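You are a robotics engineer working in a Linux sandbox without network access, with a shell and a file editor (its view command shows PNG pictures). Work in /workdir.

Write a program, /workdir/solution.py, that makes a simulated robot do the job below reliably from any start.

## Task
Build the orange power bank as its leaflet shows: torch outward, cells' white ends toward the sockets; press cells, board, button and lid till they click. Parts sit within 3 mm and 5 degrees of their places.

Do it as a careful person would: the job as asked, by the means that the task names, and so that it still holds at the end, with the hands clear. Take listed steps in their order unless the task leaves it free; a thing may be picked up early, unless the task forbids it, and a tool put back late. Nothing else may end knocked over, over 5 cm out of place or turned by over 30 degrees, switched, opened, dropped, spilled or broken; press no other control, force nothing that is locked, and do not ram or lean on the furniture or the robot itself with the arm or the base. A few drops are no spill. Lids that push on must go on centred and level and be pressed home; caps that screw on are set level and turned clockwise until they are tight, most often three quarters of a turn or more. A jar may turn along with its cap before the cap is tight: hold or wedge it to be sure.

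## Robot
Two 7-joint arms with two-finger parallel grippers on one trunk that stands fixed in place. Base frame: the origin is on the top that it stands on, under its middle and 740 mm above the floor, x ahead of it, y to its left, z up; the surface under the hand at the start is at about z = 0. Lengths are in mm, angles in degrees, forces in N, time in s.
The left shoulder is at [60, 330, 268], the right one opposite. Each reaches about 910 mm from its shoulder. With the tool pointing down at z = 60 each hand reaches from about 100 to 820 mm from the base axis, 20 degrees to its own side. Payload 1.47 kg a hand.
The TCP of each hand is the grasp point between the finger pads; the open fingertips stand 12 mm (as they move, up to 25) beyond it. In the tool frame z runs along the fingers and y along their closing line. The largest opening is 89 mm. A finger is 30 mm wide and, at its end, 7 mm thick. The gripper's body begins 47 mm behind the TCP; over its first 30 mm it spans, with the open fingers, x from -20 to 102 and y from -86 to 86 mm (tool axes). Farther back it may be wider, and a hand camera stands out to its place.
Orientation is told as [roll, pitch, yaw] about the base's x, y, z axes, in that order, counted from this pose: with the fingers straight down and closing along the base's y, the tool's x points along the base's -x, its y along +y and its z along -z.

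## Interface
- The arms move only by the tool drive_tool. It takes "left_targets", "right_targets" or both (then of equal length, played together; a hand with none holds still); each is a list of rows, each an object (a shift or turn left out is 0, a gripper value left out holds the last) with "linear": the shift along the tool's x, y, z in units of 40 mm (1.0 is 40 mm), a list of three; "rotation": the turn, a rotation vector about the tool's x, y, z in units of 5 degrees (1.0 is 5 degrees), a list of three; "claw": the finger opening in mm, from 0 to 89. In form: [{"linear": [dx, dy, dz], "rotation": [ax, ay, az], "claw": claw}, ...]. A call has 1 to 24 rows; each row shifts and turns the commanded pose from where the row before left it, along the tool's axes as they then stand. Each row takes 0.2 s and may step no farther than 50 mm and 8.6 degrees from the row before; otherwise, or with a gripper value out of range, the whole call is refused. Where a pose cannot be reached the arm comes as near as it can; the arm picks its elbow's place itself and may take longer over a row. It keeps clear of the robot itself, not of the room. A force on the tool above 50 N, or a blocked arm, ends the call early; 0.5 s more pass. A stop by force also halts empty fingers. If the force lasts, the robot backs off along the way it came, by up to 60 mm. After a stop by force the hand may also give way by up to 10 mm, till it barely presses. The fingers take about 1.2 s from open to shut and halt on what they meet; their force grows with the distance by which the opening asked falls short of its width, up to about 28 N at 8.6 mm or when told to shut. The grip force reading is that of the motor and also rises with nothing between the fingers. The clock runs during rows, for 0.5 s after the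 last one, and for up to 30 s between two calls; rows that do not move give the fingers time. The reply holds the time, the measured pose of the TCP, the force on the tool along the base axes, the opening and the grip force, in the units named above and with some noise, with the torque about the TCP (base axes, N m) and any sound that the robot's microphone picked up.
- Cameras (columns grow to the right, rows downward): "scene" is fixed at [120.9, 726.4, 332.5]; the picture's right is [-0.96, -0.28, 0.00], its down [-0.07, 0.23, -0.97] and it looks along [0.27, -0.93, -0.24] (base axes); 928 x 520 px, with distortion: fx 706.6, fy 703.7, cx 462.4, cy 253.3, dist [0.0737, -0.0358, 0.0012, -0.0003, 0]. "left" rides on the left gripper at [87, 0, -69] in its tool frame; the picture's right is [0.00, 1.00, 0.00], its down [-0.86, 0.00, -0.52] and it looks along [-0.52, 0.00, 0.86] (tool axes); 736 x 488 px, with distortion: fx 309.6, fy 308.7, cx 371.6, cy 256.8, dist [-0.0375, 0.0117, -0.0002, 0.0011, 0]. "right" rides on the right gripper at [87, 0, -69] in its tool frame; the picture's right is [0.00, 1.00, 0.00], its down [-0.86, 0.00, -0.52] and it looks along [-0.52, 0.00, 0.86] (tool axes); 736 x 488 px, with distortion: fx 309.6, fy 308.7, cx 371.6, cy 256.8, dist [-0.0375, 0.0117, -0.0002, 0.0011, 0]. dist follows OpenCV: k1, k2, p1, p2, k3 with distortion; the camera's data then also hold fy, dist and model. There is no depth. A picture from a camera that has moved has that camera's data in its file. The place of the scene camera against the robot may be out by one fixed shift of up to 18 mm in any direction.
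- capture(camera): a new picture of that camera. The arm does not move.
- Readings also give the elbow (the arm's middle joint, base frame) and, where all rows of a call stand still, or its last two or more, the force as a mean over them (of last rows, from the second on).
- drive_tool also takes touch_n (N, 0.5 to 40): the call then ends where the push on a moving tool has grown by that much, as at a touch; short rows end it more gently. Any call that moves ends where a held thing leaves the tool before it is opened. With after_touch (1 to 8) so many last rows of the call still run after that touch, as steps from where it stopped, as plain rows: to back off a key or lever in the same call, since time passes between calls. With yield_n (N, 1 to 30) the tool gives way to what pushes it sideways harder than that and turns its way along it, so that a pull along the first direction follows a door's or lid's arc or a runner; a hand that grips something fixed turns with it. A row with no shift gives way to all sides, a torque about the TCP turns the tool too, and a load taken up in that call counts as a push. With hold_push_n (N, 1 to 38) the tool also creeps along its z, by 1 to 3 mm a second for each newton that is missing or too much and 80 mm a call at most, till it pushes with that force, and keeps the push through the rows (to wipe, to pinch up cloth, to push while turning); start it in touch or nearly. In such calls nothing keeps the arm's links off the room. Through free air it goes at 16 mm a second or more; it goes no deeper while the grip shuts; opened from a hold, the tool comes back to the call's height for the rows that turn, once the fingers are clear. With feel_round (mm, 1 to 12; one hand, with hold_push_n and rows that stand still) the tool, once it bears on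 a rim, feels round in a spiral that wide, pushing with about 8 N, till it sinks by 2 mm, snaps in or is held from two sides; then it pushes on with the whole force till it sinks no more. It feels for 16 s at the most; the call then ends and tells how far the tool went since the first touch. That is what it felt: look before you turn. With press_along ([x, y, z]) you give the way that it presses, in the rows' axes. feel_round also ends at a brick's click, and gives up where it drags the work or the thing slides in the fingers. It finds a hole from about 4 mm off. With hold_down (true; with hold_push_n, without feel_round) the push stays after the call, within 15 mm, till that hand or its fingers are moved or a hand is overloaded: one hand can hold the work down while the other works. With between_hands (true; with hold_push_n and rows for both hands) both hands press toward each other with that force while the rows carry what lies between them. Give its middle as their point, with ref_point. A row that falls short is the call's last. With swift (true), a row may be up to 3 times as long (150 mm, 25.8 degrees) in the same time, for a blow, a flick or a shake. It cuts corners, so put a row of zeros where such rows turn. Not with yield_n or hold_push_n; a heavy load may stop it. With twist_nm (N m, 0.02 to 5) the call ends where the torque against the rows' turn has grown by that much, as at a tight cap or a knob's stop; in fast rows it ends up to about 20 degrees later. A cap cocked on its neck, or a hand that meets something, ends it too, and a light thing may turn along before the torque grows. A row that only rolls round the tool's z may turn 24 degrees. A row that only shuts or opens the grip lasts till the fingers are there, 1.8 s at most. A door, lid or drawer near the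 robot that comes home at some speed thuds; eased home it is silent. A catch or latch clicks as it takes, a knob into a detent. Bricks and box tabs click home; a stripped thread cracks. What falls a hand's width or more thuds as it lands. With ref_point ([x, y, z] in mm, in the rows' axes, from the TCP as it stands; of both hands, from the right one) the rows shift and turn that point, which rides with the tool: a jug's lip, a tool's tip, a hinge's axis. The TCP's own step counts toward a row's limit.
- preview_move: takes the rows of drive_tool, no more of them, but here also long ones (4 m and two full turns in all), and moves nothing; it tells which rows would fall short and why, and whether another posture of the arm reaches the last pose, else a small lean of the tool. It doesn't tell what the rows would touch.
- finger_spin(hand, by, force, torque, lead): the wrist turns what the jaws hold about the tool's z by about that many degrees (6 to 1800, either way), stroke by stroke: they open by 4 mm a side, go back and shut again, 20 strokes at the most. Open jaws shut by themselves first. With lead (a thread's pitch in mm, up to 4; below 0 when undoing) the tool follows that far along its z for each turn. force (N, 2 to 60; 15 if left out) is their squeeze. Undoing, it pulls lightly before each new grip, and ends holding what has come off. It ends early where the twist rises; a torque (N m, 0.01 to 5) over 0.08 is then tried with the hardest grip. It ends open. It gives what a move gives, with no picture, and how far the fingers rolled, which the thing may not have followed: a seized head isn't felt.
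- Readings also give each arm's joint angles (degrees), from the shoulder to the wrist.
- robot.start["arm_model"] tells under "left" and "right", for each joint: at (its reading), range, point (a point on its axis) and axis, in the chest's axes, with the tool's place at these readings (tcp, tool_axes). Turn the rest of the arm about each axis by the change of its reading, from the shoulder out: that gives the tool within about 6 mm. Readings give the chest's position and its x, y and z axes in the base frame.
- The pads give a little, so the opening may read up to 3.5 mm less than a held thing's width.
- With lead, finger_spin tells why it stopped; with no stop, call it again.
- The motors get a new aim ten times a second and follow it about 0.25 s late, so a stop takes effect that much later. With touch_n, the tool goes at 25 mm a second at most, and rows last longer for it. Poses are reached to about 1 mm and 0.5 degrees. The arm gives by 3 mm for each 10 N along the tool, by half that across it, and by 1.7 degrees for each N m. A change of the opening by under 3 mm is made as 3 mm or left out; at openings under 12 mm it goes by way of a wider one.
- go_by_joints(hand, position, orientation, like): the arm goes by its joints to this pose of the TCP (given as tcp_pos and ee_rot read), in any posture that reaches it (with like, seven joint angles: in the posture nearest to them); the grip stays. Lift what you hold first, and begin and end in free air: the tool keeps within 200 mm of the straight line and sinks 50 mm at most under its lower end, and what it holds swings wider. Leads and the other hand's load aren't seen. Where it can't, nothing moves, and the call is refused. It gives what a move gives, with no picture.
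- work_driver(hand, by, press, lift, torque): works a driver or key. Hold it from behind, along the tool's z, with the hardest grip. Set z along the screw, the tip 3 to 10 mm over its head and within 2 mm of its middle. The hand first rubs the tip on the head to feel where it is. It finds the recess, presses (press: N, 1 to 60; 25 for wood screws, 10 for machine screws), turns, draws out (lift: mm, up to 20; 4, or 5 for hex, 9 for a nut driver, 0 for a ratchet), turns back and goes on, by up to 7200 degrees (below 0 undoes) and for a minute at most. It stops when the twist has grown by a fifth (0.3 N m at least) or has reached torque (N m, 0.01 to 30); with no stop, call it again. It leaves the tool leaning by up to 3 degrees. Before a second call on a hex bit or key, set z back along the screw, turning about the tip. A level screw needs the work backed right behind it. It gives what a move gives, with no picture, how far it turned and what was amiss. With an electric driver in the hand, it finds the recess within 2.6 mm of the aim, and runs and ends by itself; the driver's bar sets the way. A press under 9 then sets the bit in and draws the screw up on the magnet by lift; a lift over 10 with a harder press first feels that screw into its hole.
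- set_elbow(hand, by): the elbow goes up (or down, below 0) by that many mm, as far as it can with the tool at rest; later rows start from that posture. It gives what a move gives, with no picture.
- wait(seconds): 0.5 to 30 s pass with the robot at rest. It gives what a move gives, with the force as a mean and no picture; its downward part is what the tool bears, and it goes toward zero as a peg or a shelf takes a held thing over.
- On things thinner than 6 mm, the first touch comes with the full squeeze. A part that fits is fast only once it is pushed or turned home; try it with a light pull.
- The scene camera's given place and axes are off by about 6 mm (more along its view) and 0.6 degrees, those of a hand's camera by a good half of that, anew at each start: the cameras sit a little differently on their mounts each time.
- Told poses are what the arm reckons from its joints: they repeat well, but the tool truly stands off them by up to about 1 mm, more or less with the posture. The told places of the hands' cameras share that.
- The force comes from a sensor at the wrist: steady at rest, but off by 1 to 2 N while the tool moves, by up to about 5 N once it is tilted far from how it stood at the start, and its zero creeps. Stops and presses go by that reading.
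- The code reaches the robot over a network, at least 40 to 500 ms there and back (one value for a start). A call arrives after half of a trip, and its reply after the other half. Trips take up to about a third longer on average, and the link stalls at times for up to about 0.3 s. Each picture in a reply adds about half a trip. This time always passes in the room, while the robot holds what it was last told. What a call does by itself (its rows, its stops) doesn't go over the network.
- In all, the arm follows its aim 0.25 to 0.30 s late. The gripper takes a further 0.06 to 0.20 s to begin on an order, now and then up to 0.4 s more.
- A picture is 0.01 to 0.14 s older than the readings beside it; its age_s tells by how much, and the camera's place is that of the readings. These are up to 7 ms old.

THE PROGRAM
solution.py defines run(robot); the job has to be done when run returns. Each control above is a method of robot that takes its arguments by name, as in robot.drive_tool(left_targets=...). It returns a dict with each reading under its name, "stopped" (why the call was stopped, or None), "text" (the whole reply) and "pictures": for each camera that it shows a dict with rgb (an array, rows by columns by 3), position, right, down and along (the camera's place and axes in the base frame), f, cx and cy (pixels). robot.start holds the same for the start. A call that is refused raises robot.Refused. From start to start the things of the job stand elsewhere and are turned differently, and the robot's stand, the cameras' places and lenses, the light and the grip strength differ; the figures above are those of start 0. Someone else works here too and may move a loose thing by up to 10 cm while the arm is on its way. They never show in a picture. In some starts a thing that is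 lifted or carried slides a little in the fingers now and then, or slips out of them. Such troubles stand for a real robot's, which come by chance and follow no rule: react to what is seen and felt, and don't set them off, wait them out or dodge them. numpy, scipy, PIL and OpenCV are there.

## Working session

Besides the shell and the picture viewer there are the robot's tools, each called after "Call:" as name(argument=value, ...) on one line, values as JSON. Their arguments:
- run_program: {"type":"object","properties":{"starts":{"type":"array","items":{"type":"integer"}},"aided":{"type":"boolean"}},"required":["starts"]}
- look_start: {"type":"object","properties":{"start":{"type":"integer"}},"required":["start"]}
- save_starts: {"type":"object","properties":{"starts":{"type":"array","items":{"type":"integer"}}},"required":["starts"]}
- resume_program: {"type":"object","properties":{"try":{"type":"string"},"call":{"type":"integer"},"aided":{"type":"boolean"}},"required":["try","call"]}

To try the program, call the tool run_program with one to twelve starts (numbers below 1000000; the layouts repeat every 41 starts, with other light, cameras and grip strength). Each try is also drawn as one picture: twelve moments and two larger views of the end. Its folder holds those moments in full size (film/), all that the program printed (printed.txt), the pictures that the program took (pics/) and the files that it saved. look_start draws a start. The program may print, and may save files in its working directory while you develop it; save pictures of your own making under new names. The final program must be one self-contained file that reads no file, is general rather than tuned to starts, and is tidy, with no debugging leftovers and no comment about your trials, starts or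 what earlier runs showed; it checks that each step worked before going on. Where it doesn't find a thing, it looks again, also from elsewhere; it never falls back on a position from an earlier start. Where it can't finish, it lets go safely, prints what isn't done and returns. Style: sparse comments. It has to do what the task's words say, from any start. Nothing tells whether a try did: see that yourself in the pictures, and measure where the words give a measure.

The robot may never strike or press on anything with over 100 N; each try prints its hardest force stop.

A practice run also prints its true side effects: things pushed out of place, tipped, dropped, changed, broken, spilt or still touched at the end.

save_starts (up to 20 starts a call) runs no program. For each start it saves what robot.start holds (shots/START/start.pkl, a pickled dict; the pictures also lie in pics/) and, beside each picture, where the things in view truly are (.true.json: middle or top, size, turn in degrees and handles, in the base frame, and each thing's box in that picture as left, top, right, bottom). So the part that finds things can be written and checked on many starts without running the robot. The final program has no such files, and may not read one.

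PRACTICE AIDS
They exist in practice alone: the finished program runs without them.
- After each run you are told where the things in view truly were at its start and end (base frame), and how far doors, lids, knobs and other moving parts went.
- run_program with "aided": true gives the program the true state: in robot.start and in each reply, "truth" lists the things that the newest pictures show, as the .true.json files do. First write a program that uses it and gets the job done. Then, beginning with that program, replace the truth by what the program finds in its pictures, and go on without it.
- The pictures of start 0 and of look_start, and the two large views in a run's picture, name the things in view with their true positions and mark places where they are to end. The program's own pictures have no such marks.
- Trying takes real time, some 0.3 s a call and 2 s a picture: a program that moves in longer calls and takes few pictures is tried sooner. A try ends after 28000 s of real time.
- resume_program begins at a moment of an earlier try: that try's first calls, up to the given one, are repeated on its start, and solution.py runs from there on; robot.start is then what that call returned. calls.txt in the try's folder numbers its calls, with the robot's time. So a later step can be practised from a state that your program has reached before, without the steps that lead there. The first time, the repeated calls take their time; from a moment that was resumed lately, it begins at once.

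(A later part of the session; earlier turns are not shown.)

```bash
cd /workdir && grep -E '^>>' runs/064_start137/log.txt | cut -c1-150 | uniq -f3 | head -120
```

```text
>> #0 ==== STEP 11 lid real 0s
>> #0 plan lid left cost 47 price 0 [443.63  65.41] lift 0.0
>> #1 TRUE [303.0, -112.0, 6.0] 0  to +0.4 +0.1 z14 t0 co -0.4 -0.3 z14 t0 so -0.4 -0.1 z14 t0 li -252.3 +50.1 z7 t0
>> #12 sight lid [-0.05 -0.47  0.04  0.    0.    0.17] 0.0 | true-fit [-130.2   79.5   -0.2] 86 tilt 0
>> #12 way lid 0.11 []
>> #12 again the lid is not where it was
>> #13 TRUE [303.0, -112.0, 6.0] 0  to +0.4 +0.1 z14 t0 co -0.4 -0.3 z14 t0 so -0.4 -0.1 z14 t0 li -252.3 +50.1 z7 t0
>> #30 stock 5 1 {}
>> #30 plan lid none
>> #30 plan relay none
>> #31 TRUE [303.0, -112.0, 6.0] 0  to +0.4 +0.1 z14 t0 co -0.4 -0.3 z14 t0 so -0.4 -0.1 z14 t0 li -252.3 +50.1 z7 t0
>> #34 TRUE [303.0, -112.0, 6.0] 0  to +0.4 +0.1 z14 t0 co -0.4 -0.3 z14 t0 so -0.4 -0.1 z14 t0 li -252.6 +48.1 z7 t0
>> #36 TRUE [303.0, -112.0, 6.0] 0  to +0.4 +0.1 z14 t0 co -0.4 -0.3 z14 t0 so -0.4 -0.1 z14 t0 li -257.4 +30.6 z7 t0
>> #38 again the lid had to be pushed clear
>> #39 TRUE [303.0, -112.0, 6.0] 0  to +0.4 +0.1 z14 t0 co -0.4 -0.3 z14 t0 so -0.4 -0.1 z14 t0 li -257.4 +30.6 z7 t0
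>> #54 stock 5 0 {}
>> #55 TRUE [303.0, -112.0, 6.0] 0  to +0.4 +0.1 z14 t0 co -0.4 -0.3 z14 t0 so -0.4 -0.1 z14 t0 li -257.4 +30.6 z7 t0
>> #68 stock 9 0 {}
>> #68 plan lid none
>> #68 plan relay none
>> #69 TRUE [303.0, -112.0, 6.0] 0  to +0.4 +0.1 z14 t0 co -0.4 -0.3 z14 t0 so -0.4 -0.1 z14 t0 li -257.4 +30.6 z7 t0
>> #78 TRUE [303.0, -112.0, 6.0] 0  to +0.4 +0.1 z14 t0 co -0.4 -0.3 z14 t0 so -0.4 -0.1 z14 t0 li -251.1 +50.9 z7 t0
>> #80 again the lid had to be pushed clear
>> #81 TRUE [303.0, -112.0, 6.0] 0  to +0.4 +0.1 z14 t0 co -0.4 -0.3 z14 t0 so -0.4 -0.1 z14 t0 li -251.1 +50.9 z7 t0
>> #99 stock 6 1 {}
>> #99 plan lid right cost 59 price 0 [313.2 149. ] lift 0.0
>> #100 TRUE [303.0, -112.0, 6.0] 0  to +0.4 +0.1 z14 t0 co -0.4 -0.3 z14 t0 so -0.4 -0.1 z14 t0 li -251.1 +50.9 z7 t0
>> #113 sight lid [  3.76 -10.49  -0.44   1.11  -0.9    0.34] 0.67 | true-fit [-1.5  5.9 -5.1] 0 tilt 0
>> #113 way lid 1.72 [np.float64(-0.27)]
>> #114 TRUE [303.0, -112.0, 6.0] 0  to +0.4 +0.1 z14 t0 co -0.4 -0.3 z14 t0 so -0.4 -0.1 z14 t0 li -251.1 +50.9 z7 t0
>> #116 TRUE [303.0, -112.0, 6.0] 0  to +0.4 +0.1 z14 t0 co -0.4 -0.3 z14 t0 so -0.4 -0.1 z14 t0 li -246.3 +49.1 z7 t0
>> #116 shut lid [-0.03 -0.62 -0.18  0.03 -0.18 -0.01] (46.4, 22.8, array([-0.4,  0.2,  0.7])) 
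>> #117 TRUE [303.0, -112.0, 6.0] 0  to +0.4 +0.1 z14 t0 co -0.4 -0.3 z14 t0 so -0.4 -0.1 z14 t0 li -246.3 +49.1 z26 t0
>> #118 TRUE [303.0, -112.0, 6.0] 0  to +0.4 +0.1 z14 t0 co -0.4 -0.3 z14 t0 so -0.4 -0.1 z14 t0 li -245.4 +49.0 z49 t0
>> #119 TRUE [303.0, -112.0, 6.0] 0  to +0.4 +0.1 z14 t0 co -0.4 -0.3 z14 t0 so -0.4 -0.1 z14 t0 li -8.2 -0.7 z55 t1
>> #122 TRUE [303.0, -112.0, 6.0] 0  to +0.4 +0.1 z14 t0 co -0.4 -0.3 z14 t0 so -0.4 -0.1 z14 t0 li -17.1 +77.6 z55 t1
>> #125 TRUE [303.0, -112.0, 6.0] 0  to +0.4 +0.1 z14 t0 co -0.4 -0.3 z14 t0 so -0.4 -0.1 z14 t0 li -8.4 -1.7 z55 t1
>> #126 TRUE [303.0, -112.0, 6.0] 0  to +0.4 +0.1 z14 t0 co -0.4 -0.3 z14 t0 so -0.4 -0.1 z14 t0 li -17.9 -81.2 z55 t1
>> #129 TRUE [303.0, -112.0, 6.0] 0  to +0.4 +0.1 z14 t0 co -0.4 -0.3 z14 t0 so -0.4 -0.1 z14 t0 li -9.4 -1.6 z56 t1
>> #131 load lid [-0.21  0.   -1.16 -0.    0.45 -0.  ] 0.17 | true-fit [-0.7  2.9 -5.3] -0 tilt 1
>> #131 load lid [ 2.83 -0.    1.53 -0.01 -0.4  -0.01] 0.16 | true-fit [-1.2  5.9 -7.9] -0 tilt 1
>> #131 again the lid sits badly in the fingers
>> #132 TRUE [303.0, -112.0, 6.0] 0  to +0.4 +0.1 z14 t0 co -0.4 -0.3 z14 t0 so -0.4 -0.1 z14 t0 li -9.2 -77.5 z44 t1
>> #134 TRUE [303.0, -112.0, 6.0] 0  to +0.4 +0.1 z14 t0 co -0.4 -0.3 z14 t0 so -0.4 -0.1 z14 t0 li -9.4 -78.5 z24 t1
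>> #135 TRUE [303.0, -112.0, 6.0] 0  to +0.4 +0.1 z14 t0 co -0.4 -0.3 z14 t0 so -0.4 -0.1 z14 t0 li -9.2 -77.5 z16 t1
>> #136 TRUE [303.0, -112.0, 6.0] 0  to +0.4 +0.1 z14 t0 co -0.4 -0.3 z14 t0 so -0.4 -0.1 z14 t0 li -9.2 -77.5 z8 t1
>> #136 down lid [ 0.01 -0.62 -6.23  0.1   0.2   0.06] -4 
>> #137 TRUE [303.0, -112.0, 6.0] 0  to +0.4 +0.1 z14 t0 co -0.4 -0.3 z14 t0 so -0.4 -0.1 z14 t0 li -9.2 -77.5 z7 t0
>> #159 stock 6 1 {}
>> #159 plan lid right cost 56 price 0 [ 223.93 -108.95] lift 0.0
>> #160 TRUE [303.0, -112.0, 6.0] 0  to +0.4 +0.1 z14 t0 co -0.4 -0.3 z14 t0 so -0.4 -0.1 z14 t0 li -9.2 -77.5 z7 t0
>> #173 sight lid [ 3.44  5.8  -2.29  0.99  1.1  -0.22] 0.92 | true-fit [-5.2 -3.5 -4. ] 1 tilt 0
>> #173 way lid 1.99 [np.float64(-0.4)]
>> #174 TRUE [303.0, -112.0, 6.0] 0  to +0.4 +0.1 z14 t0 co -0.4 -0.3 z14 t0 so -0.4 -0.1 z14 t0 li -9.2 -77.5 z7 t0
>> #176 TRUE [303.0, -112.0, 6.0] 0  to +0.4 +0.1 z14 t0 co -0.4 -0.3 z14 t0 so -0.4 -0.1 z14 t0 li -9.3 -71.4 z7 t0
>> #176 shut lid [-0.39  0.31 -0.14 -0.11 -0.14 -0.2 ] (46.8, 23.3, array([-0.2,  0.3,  0.5])) 
>> #177 TRUE [303.0, -112.0, 6.0] 0  to +0.4 +0.1 z14 t0 co -0.4 -0.3 z14 t0 so -0.4 -0.1 z14 t0 li -9.3 -71.4 z25 t0
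>> #178 TRUE [303.0, -112.0, 6.0] 0  to +0.4 +0.1 z14 t0 co -0.4 -0.3 z14 t0 so -0.4 -0.1 z14 t0 li -9.4 -72.4 z50 t0
>> #179 TRUE [303.0, -112.0, 6.0] 0  to +0.4 +0.1 z14 t0 co -0.4 -0.3 z14 t0 so -0.4 -0.1 z14 t0 li -0.0 +0.0 z56 t1
>> #181 TRUE [303.0, -112.0, 6.0] 0  to +0.4 +0.1 z14 t0 co -0.4 -0.3 z14 t0 so -0.4 -0.1 z14 t0 li -0.2 -1.0 z57 t0
>> #182 TRUE [303.0, -112.0, 6.0] 0  to +0.4 +0.1 z14 t0 co -0.4 -0.3 z14 t0 so -0.4 -0.1 z14 t0 li +9.5 -80.5 z56 t0
>> #183 TRUE [303.0, -112.0, 6.0] 0  to +0.4 +0.1 z14 t0 co -0.4 -0.3 z14 t0 so -0.4 -0.1 z14 t0 li +9.4 -81.5 z56 t0
>> #185 TRUE [303.0, -112.0, 6.0] 0  to +0.4 +0.1 z14 t0 co -0.4 -0.3 z14 t0 so -0.4 -0.1 z14 t0 li -0.0 +0.0 z57 t0
>> #186 TRUE [303.0, -112.0, 6.0] 0  to +0.4 +0.1 z14 t0 co -0.4 -0.3 z14 t0 so -0.4 -0.1 z14 t0 li +8.4 +78.7 z56 t0
>> #187 TRUE [303.0, -112.0, 6.0] 0  to +0.4 +0.1 z14 t0 co -0.4 -0.3 z14 t0 so -0.4 -0.1 z14 t0 li +8.4 +78.7 z57 t0
>> #189 TRUE [303.0, -112.0, 6.0] 0  to +0.4 +0.1 z14 t0 co -0.4 -0.3 z14 t0 so -0.4 -0.1 z14 t0 li -0.0 +0.0 z56 t0
>> #191 load lid [-0.31 -0.   -0.31  0.    0.    0.  ] 0.21 | true-fit [ 1.1 -2.4 -4. ] 0 tilt 0
>> #191 load lid [-0.81  0.02 -9.65 -0.   -6.58  0.02] 0.27 | true-fit [ 1.2 -2.9  5.4] 0 tilt 0
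>> #191 again the lid sits badly in the fingers
>> #192 TRUE [303.0, -112.0, 6.0] 0  to +0.4 +0.1 z14 t0 co -0.4 -0.3 z14 t0 so -0.4 -0.1 z14 t0 li -4.3 -78.3 z45 t1
>> #194 TRUE [303.0, -112.0, 6.0] 0  to +0.4 +0.1 z14 t0 co -0.4 -0.3 z14 t0 so -0.4 -0.1 z14 t0 li -4.1 -77.3 z25 t1
>> #195 TRUE [303.0, -112.0, 6.0] 0  to +0.4 +0.1 z14 t0 co -0.4 -0.3 z14 t0 so -0.4 -0.1 z14 t0 li -3.2 -77.5 z17 t1
>> #196 TRUE [303.0, -112.0, 6.0] 0  to +0.4 +0.1 z14 t0 co -0.4 -0.3 z14 t0 so -0.4 -0.1 z14 t0 li -4.1 -77.3 z21 t1
>> #197 TRUE [303.0, -112.0, 6.0] 0  to +0.4 +0.1 z14 t0 co -0.4 -0.3 z14 t0 so -0.4 -0.1 z14 t0 li -4.1 -77.3 z17 t1
>> #198 TRUE [303.0, -112.0, 6.0] 0  to +0.4 +0.1 z14 t0 co -0.4 -0.3 z14 t0 so -0.4 -0.1 z14 t0 li -4.1 -77.3 z7 t0
>> #198 down lid [ 0.59  0.52 -4.26 -0.1  -0.1  -0.01] -4 
>> #199 TRUE [303.0, -112.0, 6.0] 0  to +0.4 +0.1 z14 t0 co -0.4 -0.3 z14 t0 so -0.4 -0.1 z14 t0 li -4.1 -77.3 z7 t0
>> #221 stock 6 1 {}
>> #221 plan lid right cost 56 price 0 [ 224.63 -113.68] lift 0.0
>> #222 TRUE [303.0, -112.0, 6.0] 0  to +0.4 +0.1 z14 t0 co -0.4 -0.3 z14 t0 so -0.4 -0.1 z14 t0 li -4.1 -77.3 z7 t0
>> #234 sight lid [ 3.36  5.74 -2.02  1.41  0.92 -0.19] 0.92 | true-fit [-4.8 -3.9 -3.8] 0 tilt 0
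>> #234 way lid 2.01 [np.float64(-0.41)]
>> #235 TRUE [303.0, -112.0, 6.0] 0  to +0.4 +0.1 z14 t0 co -0.4 -0.3 z14 t0 so -0.4 -0.1 z14 t0 li -4.1 -77.3 z7 t0
>> #237 TRUE [303.0, -112.0, 6.0] 0  to +0.4 +0.1 z14 t0 co -0.4 -0.3 z14 t0 so -0.4 -0.1 z14 t0 li -4.2 -71.2 z7 t0
>> #237 shut lid [ 0.04  0.32 -0.57 -0.13 -0.16 -0.21] (46.4, 21.8, array([-0.4,  0.3, -0.1])) 
>> #238 TRUE [303.0, -112.0, 6.0] 0  to +0.4 +0.1 z14 t0 co -0.4 -0.3 z14 t0 so -0.4 -0.1 z14 t0 li -4.2 -71.2 z26 t0
>> #239 TRUE [303.0, -112.0, 6.0] 0  to +0.4 +0.1 z14 t0 co -0.4 -0.3 z14 t0 so -0.4 -0.1 z14 t0 li -4.2 -71.2 z50 t0
>> #240 TRUE [303.0, -112.0, 6.0] 0  to +0.4 +0.1 z14 t0 co -0.4 -0.3 z14 t0 so -0.4 -0.1 z14 t0 li +1.8 -1.3 z57 t1
>> #243 TRUE [303.0, -112.0, 6.0] 0  to +0.4 +0.1 z14 t0 co -0.4 -0.3 z14 t0 so -0.4 -0.1 z14 t0 li +12.4 +78.0 z57 t1
>> #246 TRUE [303.0, -112.0, 6.0] 0  to +0.4 +0.1 z14 t0 co -0.4 -0.3 z14 t0 so -0.4 -0.1 z14 t0 li +1.8 -1.3 z57 t1
>> #247 TRUE [303.0, -112.0, 6.0] 0  to +0.4 +0.1 z14 t0 co -0.4 -0.3 z14 t0 so -0.4 -0.1 z14 t0 li -23.4 -77.3 z57 t0
>> #248 TRUE [303.0, -112.0, 6.0] 0  to +0.4 +0.1 z14 t0 co -0.4 -0.3 z14 t0 so -0.4 -0.1 z14 t0 li -23.4 -77.3 z57 t1
>> #250 TRUE [303.0, -112.0, 6.0] 0  to +0.4 +0.1 z14 t0 co -0.4 -0.3 z14 t0 so -0.4 -0.1 z14 t0 li +2.0 -0.3 z58 t1
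>> #251 TRUE [303.0, -112.0, 6.0] 0  to +0.4 +0.1 z14 t0 co -0.4 -0.3 z14 t0 so -0.4 -0.1 z14 t0 li +1.8 -1.3 z58 t1
>> #252 load lid [-0.01 -0.   -0.3  -0.   -0.34 -0.  ] 0.21 | true-fit [ 0.7 -2.8 -4.5] 0 tilt 1
>> #252 load lid [ -0.51   0.02 -10.55  -0.01  -7.6   -0.02] 0.27 | true-fit [ 0.8 -3.4  5.7] 0 tilt 1
>> #252 again the lid sits badly in the fingers
>> #253 TRUE [303.0, -112.0, 6.0] 0  to +0.4 +0.1 z14 t0 co -0.4 -0.3 z14 t0 so -0.4 -0.1 z14 t0 li -3.3 -78.4 z45 t1
>> #255 TRUE [303.0, -112.0, 6.0] 0  to +0.4 +0.1 z14 t0 co -0.4 -0.3 z14 t0 so -0.4 -0.1 z14 t0 li -3.3 -78.4 z26 t1
>> #256 TRUE [303.0, -112.0, 6.0] 0  to +0.4 +0.1 z14 t0 co -0.4 -0.3 z14 t0 so -0.4 -0.1 z14 t0 li -3.3 -78.4 z17 t1
>> #257 TRUE [303.0, -112.0, 6.0] 0  to +0.4 +0.1 z14 t0 co -0.4 -0.3 z14 t0 so -0.4 -0.1 z14 t0 li -4.1 -77.3 z8 t0
>> #257 down lid [ 0.45  0.08 -3.83 -0.1   0.   -0.02] -4 
>> #258 TRUE [303.0, -112.0, 6.0] 0  to +0.4 +0.1 z14 t0 co -0.4 -0.3 z14 t0 so -0.4 -0.1 z14 t0 li -4.1 -77.3 z7 t0
>> #280 stock 6 1 {}
>> #280 plan lid right cost 57 price 0 [ 224.53 -113.91] lift 0.0
>> #281 TRUE [303.0, -112.0, 6.0] 0  to +0.4 +0.1 z14 t0 co -0.4 -0.3 z14 t0 so -0.4 -0.1 z14 t0 li -4.1 -77.3 z7 t0
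>> #293 sight lid [ 3.65  5.73 -2.35  0.94  1.1  -0.28] 0.92 | true-fit [-4.7 -3.3 -4.1] 0 tilt 0
>> #293 way lid 2.0 [np.float64(-0.4)]
>> #294 TRUE [303.0, -112.0, 6.0] 0  to +0.4 +0.1 z14 t0 co -0.4 -0.3 z14 t0 so -0.4 -0.1 z14 t0 li -4.1 -77.3 z7 t0
>> #296 TRUE [303.0, -112.0, 6.0] 0  to +0.4 +0.1 z14 t0 co -0.4 -0.3 z14 t0 so -0.4 -0.1 z14 t0 li -4.3 -72.2 z7 t0
>> #296 shut lid [ 0.14  0.17 -0.64  0.02 -0.04 -0.24] (46.4, 22.2, array([-1.2, -0.3,  2.5])) 
>> #297 TRUE [303.0, -112.0, 6.0] 0  to +0.4 +0.1 z14 t0 co -0.4 -0.3 z14 t0 so -0.4 -0.1 z14 t0 li -4.3 -72.2 z25 t0
>> #298 TRUE [303.0, -112.0, 6.0] 0  to +0.4 +0.1 z14 t0 co -0.4 -0.3 z14 t0 so -0.4 -0.1 z14 t0 li -4.3 -72.2 z49 t0
>> #299 TRUE [303.0, -112.0, 6.0] 0  to +0.4 +0.1 z14 t0 co -0.4 -0.3 z14 t0 so -0.4 -0.1 z14 t0 li -1.1 -0.8 z57 t0
>> #301 TRUE [303.0, -112.0, 6.0] 0  to +0.4 +0.1 z14 t0 co -0.4 -0.3 z14 t0 so -0.4 -0.1 z14 t0 li -1.1 -0.8 z56 t0
>> #302 TRUE [303.0, -112.0, 6.0] 0  to +0.4 +0.1 z14 t0 co -0.4 -0.3 z14 t0 so -0.4 -0.1 z14 t0 li +8.4 -81.3 z56 t0
>> #305 TRUE [303.0, -112.0, 6.0] 0  to +0.4 +0.1 z14 t0 co -0.4 -0.3 z14 t0 so -0.4 -0.1 z14 t0 li -1.1 -0.8 z54 t0
>> #305 SLIDE lid [-0.58  0.28  2.4   0.  ] w 46.4
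>> #306 TRUE [303.0, -112.0, 6.0] 0  to +0.4 +0.1 z14 t0 co -0.4 -0.3 z14 t0 so -0.4 -0.1 z14 t0 li +9.6 +79.5 z53 t0
>> #307 TRUE [303.0, -112.0, 6.0] 0  to +0.4 +0.1 z14 t0 co -0.4 -0.3 z14 t0 so -0.4 -0.1 z14 t0 li +9.4 +78.5 z53 t0
```

```bash
cd /workdir && for r in 062_start125 063_start136; do echo $r; grep -E '^>>' runs/$r/log.txt | cut -c1-130 | uniq -f3 | awk '/ shell /{f=1} f' | head -48; done
```

```text
062_start125
>> #85 shell  [ 0.26 -0.3   0.24  0.01  0.1   0.17] 0.87 | true-fit [ 0.4  0.5 -1.2] -0 tilt 0
>> #85 pads pad [ 0.15  0.39 -0.78  0.16 -0.35 -0.1 ] 0.72 | true-fit [ 0.   0.7 -0.4] 180 tilt 0
>> #85 pads pad [ 0.16 -0.62 -0.49 -0.06 -0.34 -0.14] 0.75 | true-fit [ 0.5  0.1 -0.7] 180 tilt 0
>> #86 TRUE [143.0, -145.0, 6.0] 0  to +0.2 -0.7 z14 t0 co -0.3 -0.8 z14 t0 so -0.2 +0.7 z14 t0 li -3.0 +0.2 z49 t3
>> #87 TRUE [143.0, -145.0, 6.0] 0  to +0.2 -0.7 z14 t0 co -0.3 -0.8 z14 t0 so -0.2 +0.7 z14 t0 li -2.0 +0.1 z42 t3
>> #88 TRUE [143.0, -145.0, 6.0] 0  to +0.2 -0.7 z14 t0 co -0.3 -0.8 z14 t0 so -0.2 +0.7 z14 t0 li -2.1 -0.9 z45 t3
>> #89 TRUE [143.0, -145.0, 6.0] 0  to +0.2 -0.7 z14 t0 co -0.3 -0.8 z14 t0 so -0.2 +0.7 z14 t0 li -2.1 -0.9 z42 t3
>> #90 TRUE [143.0, -145.0, 6.0] 0  to +0.2 -0.7 z14 t0 co -0.3 -0.8 z14 t0 so -0.2 +0.7 z14 t0 li -2.0 +0.1 z46 t3
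>> #91 TRUE [143.0, -145.0, 6.0] 0  to +0.2 -0.7 z14 t0 co -0.3 -0.8 z14 t0 so -0.2 +0.7 z14 t0 li -3.1 -0.8 z41 t3
>> #92 TRUE [143.0, -145.0, 6.0] 0  to +0.2 -0.7 z14 t0 co -0.3 -0.8 z14 t0 so -0.2 +0.7 z14 t0 li -3.1 -0.8 z31 t3
>> #93 TRUE [143.0, -145.0, 6.0] 0  to +0.2 -0.7 z14 t0 co -0.3 -0.8 z14 t0 so -0.2 +0.7 z14 t0 li -0.0 +0.0 z31 t3
>> #94 TILT torch plate 6 x+1.2 step 11 shell tilt 0
>> #94 TRUE [143.0, -145.0, 6.0] 0  to +1.2 -0.8 z14 t6 co -0.3 -0.8 z14 t0 so +0.7 -0.4 z14 t0 li +2.0 -0.1 z25 t0
>> #95 TILT torch plate 0 x+0.2 step 11 shell tilt 0
>> #95 TILT socket plate 8 x-1.2 step 11 shell tilt 0
>> #95 TRUE [143.0, -147.0, 6.0] 0  to +0.2 -0.7 z14 t0 co +0.7 -0.9 z14 t0 so -1.2 -0.2 z14 t8 li -0.1 -1.0 z21 t0
>> #95 down lid [ 1.32  0.16  0.09 -0.2   0.03  0.11] -1 
>> #96 TRUE [143.0, -147.0, 6.0] 0  to +0.2 -0.7 z14 t0 co +0.7 -0.9 z14 t0 so -1.2 -0.2 z14 t8 li -0.0 +0.0 z21 t0
>> #101 check lid [-0.2  -0.32 -0.36 -0.29  0.05 -0.15] 1.0 | true-fit [ 0.6 -0.1  1.8] -0 tilt 0
>> #101 paint lid 0.96
>> #103 TRUE [143.0, -147.0, 6.0] 0  to +0.2 -0.7 z14 t0 co +0.7 -0.9 z14 t0 so -1.2 -0.2 z14 t8 li -0.0 +0.0 z21 t0
>> #106 touch lid [-0.13  0.15 -0.88  0.3   0.    0.17] [ 0.  -0.8  0.3] 
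>> #107 TRUE [143.0, -147.0, 6.0] 0  to +0.2 -0.7 z13 t0 co +0.7 -0.9 z13 t0 so -1.2 -0.2 z14 t8 li +1.0 -0.1 z21 t0
>> #108 TRUE [143.0, -147.0, 6.0] 0  to +0.2 -0.7 z13 t1 co +0.7 -0.9 z13 t0 so -1.2 -0.2 z14 t8 li +1.0 -0.1 z21 t0
>> #109 TRUE [143.0, -148.0, 6.0] 0  to +0.2 -0.7 z14 t0 co +0.7 -0.9 z14 t0 so -1.2 -0.2 z14 t8 li -0.0 +0.0 z20 t0
>> #109 pressed lid [ 1.19 -0.05  0.72  0.3   0.1   0.17] (array([-0.9,  3.2, 11.8]), True) 
>> #110 TRUE [143.0, -147.0, 6.0] 0  to +0.2 -0.7 z14 t0 co -0.3 -0.8 z14 t0 so -1.2 -0.2 z14 t8 li -0.0 +0.0 z20 t0
063_start136
>> #28 shell  [ 0.14  0.03 -0.4  -0.01  0.12 -0.02] 0.86 | true-fit [ 0.9  0.2 -0. ] 0 tilt 0
>> #28 pads pad [ 0.63 -0.3  -0.34 -0.03 -0.06 -0.12] 0.91 | true-fit [1.3 1.1 0.4] 0 tilt 0
>> #28 pads pad [ 0.22 -0.17 -0.38 -0.33 -0.01  0.05] 0.96 | true-fit [0.8 0.7 0.4] 0 tilt 0
>> #29 TRUE [307.0, -131.0, 6.0] 0  to -0.1 +1.0 z14 t0 co -0.3 +0.1 z14 t0 so +0.2 -0.1 z14 t0 li -3.1 -0.6 z48 t3
>> #30 TRUE [307.0, -131.0, 6.0] 0  to -0.1 +1.0 z14 t0 co -0.3 +0.1 z14 t0 so +0.2 -0.1 z14 t0 li -3.1 -0.6 z41 t3
>> #31 TRUE [307.0, -131.0, 6.0] 0  to -0.1 +1.0 z14 t0 co -0.3 +0.1 z14 t0 so +0.2 -0.1 z14 t0 li -2.0 +0.2 z45 t3
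>> #32 TRUE [307.0, -131.0, 6.0] 0  to -0.1 +1.0 z14 t0 co -0.3 +0.1 z14 t0 so +0.2 -0.1 z14 t0 li -3.0 +0.4 z40 t3
>> #33 TRUE [307.0, -131.0, 6.0] 0  to -0.1 +1.0 z14 t0 co -0.3 +0.1 z14 t0 so +0.2 -0.1 z14 t0 li -3.0 +0.4 z30 t3
>> #34 TRUE [307.0, -131.0, 6.0] 0  to -0.1 +1.0 z14 t0 co -0.3 +0.1 z14 t0 so +0.2 -0.1 z13 t0 li +0.0 +0.0 z31 t3
>> #35 TILT torch plate 7 x+0.9 step 11 shell tilt 0
>> #35 TRUE [307.0, -131.0, 6.0] 0  to +0.9 +0.9 z14 t7 co -0.3 +0.1 z13 t0 so +0.2 -0.1 z13 t0 li +2.1 +0.7 z25 t0
>> #36 TILT torch plate 0 x+0.8 step 11 shell tilt 0
>> #36 TILT socket plate 8 x-0.9 step 11 shell tilt 0
>> #36 TRUE [308.0, -132.0, 6.0] 0  to +0.8 -0.1 z14 t0 co +0.7 -0.0 z14 t0 so -0.9 -0.9 z14 t8 li +1.0 -0.1 z23 t0
>> #36 down lid [ 2.    0.59 -2.42 -0.   -0.    0.12] -1 
>> #37 TRUE [308.0, -132.0, 6.0] 0  to +0.8 -0.1 z14 t0 co +0.7 -0.0 z14 t0 so -0.9 -0.9 z14 t8 li +1.0 -0.1 z21 t0
>> #42 check lid [ 0.32  0.21  0.48 -0.03  0.19 -0.07] 1.0 | true-fit [1.5 0.  2.2] 0 tilt 0
>> #42 paint lid 0.65
>> #44 TRUE [308.0, -132.0, 6.0] 0  to +0.8 -0.1 z14 t0 co +0.7 -0.0 z14 t0 so -0.9 -0.9 z14 t8 li +1.0 -0.1 z21 t0
>> #47 touch lid [ 0.05 -0.9  -1.12  0.    0.    0.12] [ 0.  -1.2  0.8] 
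>> #48 TRUE [308.0, -132.0, 6.0] 0  to +0.8 -0.1 z14 t0 co +0.7 -0.0 z14 t0 so -0.9 -0.9 z14 t8 li -0.1 -1.0 z21 t0
>> #49 TRUE [308.0, -132.0, 6.0] 0  to +0.8 -0.1 z14 t0 co +0.7 -0.0 z14 t0 so -0.9 -0.9 z14 t8 li +0.0 -0.0 z21 t0
>> #50 TRUE [308.0, -132.0, 6.0] 0  to +0.9 +0.9 z14 t0 co +0.7 -0.0 z14 t0 so -0.9 -0.9 z14 t8 li +0.0 -0.0 z20 t0
>> #52 TRUE [308.0, -132.0, 6.0] 0  to -0.1 +1.0 z14 t0 co +0.8 +1.0 z14 t0 so -1.8 +0.2 z14 t8 li +0.0 -0.0 z19 t0
>> #52 pressed lid [-0.92 -1.22  0.48  0.6  -0.1   0.12] (array([-3. , -3.3, 23.3]), True) 
>> #53 TRUE [306.0, -133.0, 6.0] 0  to -0.1 -0.5 z14 t0 co -0.3 -0.2 z14 t0 so -1.9 +0.7 z14 t8 li +0.0 +0.0 z20 t0
```

```bash
cd /workdir && cat dev/lib.py dev/off.py; cat src/c_see.py
```

```text
import pickle,glob,json,sys,time
for f in ('a_kin','c_see','d_parts'): exec(open(f'/workdir/src/{f}.py').read())
np.set_printoptions(precision=2,suppress=True,linewidth=200)
def load(f,mount=None):
    p=pickle.load(open(f,'rb')); s=p['state']
    h=min(HANDS,key=lambda h:norm(np.array(s[h+'_tcp_pos'])-p['position']))
    sh=Shot(p,s[h+'_tcp_pos'],s[h+'_width'],NOMINAL_MOUNT if mount is None else mount); sh.hand=h; sh.name=f; sh.state=s
    return sh
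def ortho(shot,T,x,y,z,res):
    a,b=np.meshgrid(np.arange(x[0],x[1],res)+res/2,np.arange(y[1],y[0],-res)-res/2)
    uv=shot.pixels(apply(T,np.stack([a,b,a*0+z],-1))).astype('f4')
    return np.clip(cv2.remap(shot.rgb,uv,None,cv2.INTER_CUBIC),0,255).astype('u1')
def save(f,im): cv2.imwrite(f,np.ascontiguousarray(im[...,::-1]))
def grid(im,x,y,res,step=10):
    im=np.ascontiguousarray(im)
    for v in np.arange(np.ceil(x[0]/step)*step,x[1],step):
        c=int((v-x[0])/res); cv2.line(im,(c,0),(c,8),(255,255,0)); cv2.putText(im,'%d'%v,(c-8,22),0,.4,(255,255,0))
        for w in np.arange(np.ceil(y[0]/step)*step,y[1],step): cv2.circle(im,(c,int((y[1]-w)/res)),1,(255,255,0),-1)
    for w in np.arange(np.ceil(y[0]/step)*step,y[1],step):
        r=int((y[1]-w)/res); cv2.line(im,(0,r),(8,r),(255,255,0)); cv2.putText(im,'%d'%w,(10,r+4),0,.4,(255,255,0))
    return im
def overlay(shot,items,sc=3,crop=None,gam=1.0):
    pts=[]
    for shape,pose in items:
        i,uv,n,rim=visible_edges(shot,shape,pose); pts.append(uv)
    al=np.vstack(pts)
    if crop is None: crop=np.r_[np.maximum(al.min(0)-15,0),np.minimum(al.max(0)+15,shot.size)].astype(int)
    x0,y0,x1,y1=crop
    im=cv2.resize((255*(shot.rgb[y0:y1,x0:x1]/255)**gam).astype('u1'),None,fx=sc,fy=sc,interpolation=cv2.INTER_CUBIC)
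    for k,uv in enumerate(pts):
        for u in uv: cv2.circle(im,tuple((((u-[x0,y0]+.5)*sc-.5)*16).astype(int).tolist()),14,[(0,255,0),(255,0,255),(255,255,0),(0,255,255)][k%4],-1,cv2.LINE_AA,4)
    return im
def montage(ims,W=1560):
    rows=[];cur=[]
    for im in ims:
        if cur and sum(i.shape[1] for i in cur)+im.shape[1]>W: rows.append(cur);cur=[]
        cur.append(im)
    rows.append(cur); R=[]
    for r in rows:
        h=max(i.shape[0] for i in r); R.append(np.hstack([cv2.copyMakeBorder(i,0,h-i.shape[0],0,2,0) for i in r]))
    w=max(r.shape[1] for r in R)
    return np.vstack([cv2.copyMakeBorder(r,0,2,0,w-r.shape[1],0) for r in R])
def runof(r): return sorted(glob.glob('/workdir/runs/%03d_*'%int(r)))[0]
def shots_of(r):
    d=runof(r); meta=pickle.load(open(d+'/meta.pkl','rb')); files=sorted(glob.glob(d+'/pics/*.png'),key=lambda f:int(f.split('/')[-1].split('_')[0]))[-len(meta):]
    return {n:(f,m) for f,(n,m) in zip(files,sorted(meta.items()))}
def shot_from(f,m):
    p=json.load(open(f[:-4]+'.json')); p['rgb']=cv2.imread(f)[...,::-1]
    sh=Shot(p,m['tcp'],m['opening'],NOMINAL_MOUNT if m['mount'] is None else m['mount']); sh.blinds=[(finger_shape(round(sh.opening)),sh.tool@FINGER_SEAT,1.0)]; sh.m=m; sh.hand=m['hand']
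    return sh
def runof(r): return sorted(glob.glob('/workdir/runs/%03d_*'%int(r)))[0] if str(r).isdigit() else '/workdir/runs/'+r
exec(open('/workdir/dev/lib.py').read())
for f in ('b_arms','e_find','f_job'): exec(open(f'/workdir/src/{f}.py').read())
def offline(run,n):
    m=pickle.load(open('/workdir/runs/%s/meta.pkl'%run,'rb')); m=m[max(k for k in m if k<=n)]
    B=Builder.__new__(Builder); things=[Thing(*t) for t in m['things']]; i=[t.kind for t in things].index('shell'); B.shell=things[i]
    B.fitted=[Thing(*s) for s in STEPS[:len(things)-i-1]]; B.loose=[t for t in things[:i] if 'rest' not in t.kind and t.kind not in('mast','arm base')]; B.rests={t.kind:t for t in things[:i] if 'rest' in t.kind}
    B.todo=STEPS[len(B.fitted):]; B.barred=[]; B.hand=m['hand']; B.load=None; B.note=lambda *a:None
    B.state={h+'_joint angles':PARKED[h] for h in HANDS}
    if 'room' in m: B.room=Room(m['room'])
    else: S=shots_of(run); B.room=Room(np.array(mat_corner([shot_from(*S[k]) for k in S if S[k][1]['opening']<5][:3]))-[5,0])
    return B
# ---------------------------------------------------------------- shapes

class Solid:
    """A convex prism: an anticlockwise outline drawn out along one axis."""

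    def __init__(self, outline, low, high, axis=2, paint="orange", smooth=False):
        outline, n = np.asarray(outline, float), len(outline)
        order = np.argsort([(axis + 1) % 3, (axis + 2) % 3, axis])
        side = unit(np.roll(outline, -1, 0) - outline)
        self.corners = np.vstack([np.c_[outline, np.full(n, h)] for h in (low, high)])[:, order]
        self.normals = np.vstack([np.c_[side[:, 1], -side[:, 0], np.zeros(n)], -UP, UP])[:, order]
        self.offsets = (self.corners @ self.normals.T).max(0)
        self.paint = paint
        self.edges = []
        for i in range(n):
            j = (i + 1) % n
            self.edges += [(i, j, i, n, False), (n + i, n + j, i, n + 1, False), (j, n + j, i, j, smooth)]

    def moved(self, T):
        solid = copy.copy(self)
        solid.corners, solid.normals = apply(T, self.corners), self.normals @ T[:3, :3].T
        solid.offsets = (solid.corners @ solid.normals.T).max(0)
        return solid


def box(x, y, z, paint="orange"):
    (x0, x1), (y0, y1) = sorted(x), sorted(y)
    return Solid([(x0, y0), (x1, y0), (x1, y1), (x0, y1)], min(z), max(z), 2, paint)


def drum(radius, span, axis, paint, centre=(0, 0), sides=24):
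    a = np.linspace(0, 2 * np.pi, sides, endpoint=False)
    return Solid(radius * np.c_[np.cos(a), np.sin(a)] + centre, *sorted(span), axis, paint, smooth=True)


def slab(u, v, cut, span, axis, paint, facets=1):
    """A rectangle with its corners cut or rounded, drawn out along an axis."""
    outline = []
    for k, centre in enumerate([(u[1] - cut, v[1] - cut), (u[0] + cut, v[1] - cut), (u[0] + cut, v[0] + cut), (u[1] - cut, v[0] + cut)]):
        a = np.radians(90 * k + np.linspace(0, 90, facets + 1))
        outline += list(centre + cut * np.c_[np.cos(a), np.sin(a)])
    return Solid(outline, *sorted(span), axis, paint, smooth=facets > 1)


class Shape:
    """Solids, with points along those of their edges that can show. Blinds only hide."""

    def __init__(self, solids, spacing=2.0, blinds=()):
        self.solids = solids
        every = list(solids) + list(blinds)
        self.normals = np.vstack([s.normals for s in every])
        self.offsets = np.concatenate([s.offsets for s in every])
        self.firsts = np.cumsum([0] + [len(s.offsets) for s in every[:-1]])
        self.corners = np.vstack([s.corners for s in solids])
        self.hull = np.vstack([s.corners for s in every])
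        rows, base = [], 0
        for k, s in enumerate(solids):
            for a, b, f, g, smooth in s.edges:
                count = max(1, int(round(norm(s.corners[a] - s.corners[b]) / spacing)))
                rows += [(base + a, base + b, self.firsts[k] + f, self.firsts[k] + g, smooth, k, (i + 0.5) / count) for i in range(count)]
            base += len(s.corners)
        rows = np.array(rows)
        a, b, f, g = rows[:, :4].astype(int).T
        points = self.corners[a] + rows[:, 6:] * (self.corners[b] - self.corners[a])
        beside = [self.distance(points + 0.08 * (p * self.normals[f] + q * self.normals[g])) < 0 for p, q in ((1, -1), (-1, 1), (1, 1))]
        keep = ~np.any(beside, 0)
        self.ends, self.share, self.points = np.c_[a, b][keep], rows[keep, 6:], points[keep]
        self.tangents = unit(self.corners[b] - self.corners[a])[keep]
        self.faces = np.stack([self.normals[f], self.normals[g]], 1)[keep]
        self.smooth = rows[keep, 4] > 0
        self.paints = np.array([s.paint for s in solids])[rows[keep, 5].astype(int)]

    def distance(self, points):
        return np.maximum.reduceat(points @ self.normals.T - self.offsets, self.firsts, 1).min(1)

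    def hides(self, eye, points, margin=-0.05):
        """Whether the shape, grown by the margin, stands between the eye and each point."""
        out = (points @ self.normals.T - self.offsets - margin).astype(np.float32)
        rate = ((eye - points) @ self.normals.T).astype(np.float32)
        rate[rate == 0] = 1e-6
        t = -out / rate
        enter = np.maximum.reduceat(np.where(rate < 0, t, 0), self.firsts, 1)
        leave = np.minimum.reduceat(np.where(rate > 0, t, 1), self.firsts, 1)
        return (enter < leave).any(1)


# ---------------------------------------------------------------- cameras

NOMINAL_MOUNT = frame((86.8, 0, -68.8), turn_about(1, -31.15) @ turn_about(2, 90))


def sample(image, uv):
    grid = uv.reshape(len(uv), -1, 2).astype(np.float32)
    return cv2.remap(image, grid, None, cv2.INTER_LINEAR, borderMode=cv2.BORDER_REPLICATE).reshape(uv.shape[:-1] + (3,))


class Shot:
    """A hand camera's picture, with the tool's pose and opening as it was taken."""

    def __init__(self, picture, tcp, opening, mount):
        self.rgb = np.asarray(picture["rgb"], np.float32)
        axes = Rotation.from_matrix(np.array([picture[k] for k in ("right", "down", "along")], float).T).as_matrix()
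        self.tool = frame(tcp, axes @ NOMINAL_MOUNT[:3, :3].T)
        self.camera = self.tool @ mount
        self.opening = opening
        self.focal = np.array([picture["f"], picture.get("fy", picture["f"])], float)
        self.centre = np.array([picture["cx"], picture["cy"]], float)
        self.dist = np.array(picture.get("dist", np.zeros(5)), float)
        self.size = np.array(self.rgb.shape[1::-1])
        self.blinds = []

    def among(self, things, margin=0.25):
        shot = copy.copy(self)
        shot.blinds = self.blinds + [(thing.shape, thing.pose, margin) for thing in things]
        return shot

    def pixels(self, points):
        c = (points - self.camera[:3, 3]) @ self.camera[:3, :3]
        x, y = np.moveaxis(np.clip(c[..., :2] / np.maximum(c[..., 2:], 1), -2.5, 2.5), -1, 0)
        k1, k2, p1, p2, k3 = self.dist
        r = np.minimum(x * x + y * y, 3)
        gain = 1 + r * (k1 + r * (k2 + r * k3))
        return np.stack([x * gain + 2 * p1 * x * y + p2 * (r + 2 * x * x),
                         y * gain + p1 * (r + 2 * y * y) + 2 * p2 * x * y], -1) * self.focal + self.centre

    def colours(self, uv):
        return sample(self.rgb, uv)

    def shows(self, points):
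        uv = self.pixels(points)
        seen = ((uv > 4) & (uv < self.size - 5)).all(1)
        for shape, pose, margin in self.blinds:
            back = inv(pose)
            seen[seen] = ~shape.hides(apply(back, self.camera[:3, 3]), apply(back, points[seen]), margin)
        return seen


# ---------------------------------------------------------------- fitting

HUES = {"orange": (50, 17), "red": (27, 15), "yellow": (80, 16), "green": (168, 24), "blue": (258, 17), "mat": (220, 18)}

TONES = {"chalk": (75, 110, 900, 999), "foam": (45, 60, 100, 125), "soot": (-9, 0, 55, 75)}  # greys, where the mat shows 90


def ramp(value, low, high):
    return np.clip((value - low) / (high - low), 0, 1)


def likeness(rgb, paint):
    """How well colours go with a paint, from 0 to 1, in light or shade."""
    r, g, b = np.moveaxis(rgb, -1, 0)
    total = r + g + b + 30
    u, v = (r - g) / total, ((r + g) / 2 - b) / total
    chroma = np.hypot(u, v)
    if paint in HUES:
        hue, spread = HUES[paint]
        return ramp(chroma, 0.06, 0.13) * ramp(np.abs(wrap(np.degrees(np.arctan2(v, u)) - hue)), 1.3 * spread, 0.7 * spread)
    if paint == "black":
        return ramp(total, 260, 150)
    if paint in TONES:
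        return ramp(chroma, 0.16, 0.09) * np.interp(rgb.mean(-1), TONES[paint], (0, 1, 1, 0))
    return ramp(chroma, 0.16, 0.09) if paint in ("white", "grey") else np.ones_like(total)


def visible_edges(shot, shape, pose):
    """The edge points in view: their indices, pixels, outward normals and whether they are on the outline."""
    eye = apply(inv(pose), shot.camera[:3, 3])
    sight = unit(eye - shape.points)
    facing = (shape.faces * sight[:, None]).sum(2)
    rim = facing.min(1) <= 0
    index = np.flatnonzero((facing.max(1) > 0) & (rim | ~shape.smooth) & (np.abs((sight * shape.tangents).sum(1)) < 0.95))
    index = index[~shape.hides(eye, shape.points[index])]
    index = index[shot.shows(apply(pose, shape.points[index]))]
    points = shape.points[index]
    side = unit(np.cross(sight[index], shape.tangents[index]))
    side *= np.where((side * shape.faces[index].sum(1)).sum(1) < 0, -1, 1)[:, None]
    uv, ahead, aside = (shot.pixels(apply(pose, p)) for p in (points, points + 0.1 * shape.tangents[index], points + 0.1 * side))
    normal = unit(ahead - uv)[:, ::-1] * [1, -1]
    normal *= np.where((normal * (aside - uv)).sum(1) < 0, -1, 1)[:, None]
    return index, uv, normal, rim[index] & ~shape.hides(eye, eye + 3 * (points + 0.7 * side - eye))


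def edge_evidence(shot, shape, pose, reach):
    """Per edge point: how it moves across its edge with the pose, and places and strengths of edges near it."""
    index, uv, normal, outline = visible_edges(shot, shape, pose)
    keep = outline | (shape.paints[index] != "black")
    index, uv, normal, outline = index[keep], uv[keep], normal[keep], outline[keep]
    steps = np.arange(-reach - 2, reach + 2.1, 0.5)
    if len(index) < 4:
        return np.zeros((0, 6)), *np.zeros((2, 0, len(steps) - 8)), np.zeros(0)
    along = normal[:, None, None, ::-1] * [1, -1] * np.arange(-2.5, 3)[:, None]
    colours = shot.colours(uv[:, None, None] + steps[:, None, None] * normal[:, None, None] + along).mean(2)
    slope = norm(colours[:, 2:] - colours[:, :-2])
    left, mid, right = slope[:, 2:-4], slope[:, 3:-3], slope[:, 4:-2]
    top = (mid > left) & (mid >= right)
    places = steps[4:-4] + top * 0.25 * (left - right) / np.minimum(left - 2 * mid + right, -1e-9)
    inside, outside = colours[:, :-8], colours[:, 8:]
    contrast = (0.6 * mid + 0.15 * norm(outside - inside)) / (colours[:, 4:-4].mean(2) + 30)
    lighter = (inside - outside).sum(2) / ((inside + outside).sum(2) + 60)
    fitting = np.ones(top.shape)
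    for paint in set(shape.paints[index]):
        rows = shape.paints[index] == paint
        near, far = likeness(inside[rows], paint), likeness(outside[rows], paint)
        if paint == "black":
            step = near * ramp(-lighter[rows], 0, 0.1)
        elif paint == "white":
            step = near * np.maximum(ramp(lighter[rows], -0.02, 0.08), 1 - far)
        else:
            step = near * (1 - (0.75 if paint in HUES else 0.3) * far)
        fitting[rows] = np.where(outline[rows, None], step, np.maximum(near, far))
    strength = top * contrast ** 2 / (contrast ** 2 + 0.1 ** 2) * (0.08 + 0.92 * fitting)
    moved = [shot.pixels(apply(pose @ twist(0.01 * d), shape.points[index])) for d in np.eye(6)]
    return ((np.array(moved) - uv) * normal).sum(2).T / 0.01, places, strength, np.where(outline, 1.0, 0.5)


def best_offset(J, strength, weight, sigma, reach):
    """Searches the prior's range for the twist that brings most points onto edges."""
    rng = np.random.default_rng(1)
    leverage = (J @ np.linalg.inv(J.T @ J / len(J) + np.diag(1 / sigma ** 2)) * J).sum(1)
    some = np.argsort(rng.uniform(size=len(J)) / (leverage + 1e-6))[:300]
    weight = weight * (leverage + 0.5) ** (0.8 if len(J) <= 300 else 0.4)
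    J, strength, weight = J[some], strength[some], weight[some]
    tries = np.vstack([np.zeros(6), 1.2 * sigma * rng.normal(size=(900, 6))])
    blur = max(reach / 6, 1.5)
    while True:
        kernel = np.exp(-0.5 * (np.arange(-6 * blur, 6 * blur + 0.1) / (2 * blur)) ** 2)
        spread = ndimage.grey_dilation(np.log(strength + 1e-3), structure=np.log(kernel)[None], mode="constant", cval=-9)
        cell = np.clip(np.rint(2 * (tries @ J.T + reach)), 0, strength.shape[1] - 1).astype(int)
        score = np.exp(spread)[np.arange(len(J)), cell] @ weight / weight.sum() - 0.006 * ((tries / sigma) ** 2).sum(1)
        best = tries[np.argsort(-score)[:30]]
        if blur <= 1.0:
            return best[0]
        jitter = np.linalg.cholesky(np.linalg.inv(J.T @ J / len(J) / (0.6 * blur) ** 2 + np.diag(4 / sigma ** 2)))
        tries = np.vstack([best, np.repeat(best, 15, 0) + rng.normal(size=(450, 6)) @ jitter.T])
        blur = max(1.0, np.round(1.3 * blur) / 2)


def outline_misfit(shot, shape, pose):
    """How badly a shape's outline suits a picture, whatever its exact place in it."""
    J, places, strength, weight = edge_evidence(shot, shape, pose, 3)
    rows = (weight == 1) & (strength.max(1) > 0.3)
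    if rows.sum() < 20:
        return 1.0
    A, offsets = np.c_[J[rows][:, [0, 1, 2, 5]], np.ones(rows.sum())], places[rows, strength[rows].argmax(1)]
    miss = np.zeros(len(A))
    for _ in range(3):
        trust = 1 / np.hypot(1, 2 * miss)
        miss = offsets - A @ np.linalg.lstsq(A * trust[:, None], offsets * trust, rcond=None)[0]
    return np.log1p((miss / 0.3) ** 2).mean()


def fit(views, guess, sigma, search=True):
    """The pose near the guess whose edges suit the (shot, shape) views best, and the share of edges found.

    sigma says how far off the guess may be, along and about its own axes."""
    sigma, x = np.array(sigma, float), np.zeros(6)
    reach, share = 3, 0.0
    if search:
        J = np.vstack([edge_evidence(shot, shape, guess, 0)[0] for shot, shape in views])
        reach = int(np.clip(2.5 * np.percentile(norm(J * sigma), 80), 4, 40)) if len(J) else 4
    for stage in range(4):
        found = [edge_evidence(shot, shape, guess @ twist(x), reach) for shot, shape in views]
        J, places, strength, weight = (np.concatenate(part) for part in zip(*found))
        if len(J) < 8:
            return guess, 0.0
        if search and stage == 0:
            x, reach = best_offset(J, strength, weight, sigma, reach), 4
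            continue
        trust = np.concatenate([np.full(len(f[0]), min(1.0, 70 / max(len(f[0]), 1))) for f in found])
        step = np.zeros(6)
        for blur in ((1.6, 1.3, 1.1), (1.2, 1.0, 0.9), (0.9, 0.8, 0.8))[max(stage - 1, 0)]:
            pull = strength * np.exp(-0.5 * ((places - (J @ step)[:, None]) / blur) ** 2)
            total = pull.sum(1)
            w = trust * total / (total + 0.3)
            target = (pull * places).sum(1) / (total + 1e-9)
            step = np.linalg.solve((J.T * w) @ J + np.diag(1 / sigma ** 2), (J.T * w) @ target - x / sigma ** 2)
        x = x + step
        share = ramp(total, 0.05, 0.4) @ weight / weight.sum()
    return guess @ twist(x), share


def fit_lengthwise(views, guess, sigma):
    """A long thing's sides suit it however far it has slid, so a poor fit is tried again from either end."""
    pose, share = fit(views, guess, sigma)
    rivals = [fit(views, guess @ flat(shift, 0), sigma) for shift in (-7, 7) if share < 0.87]
    return max([(pose, share)] + [rival for rival in rivals if rival[1] > share + 0.1], key=lambda found: found[1])
```

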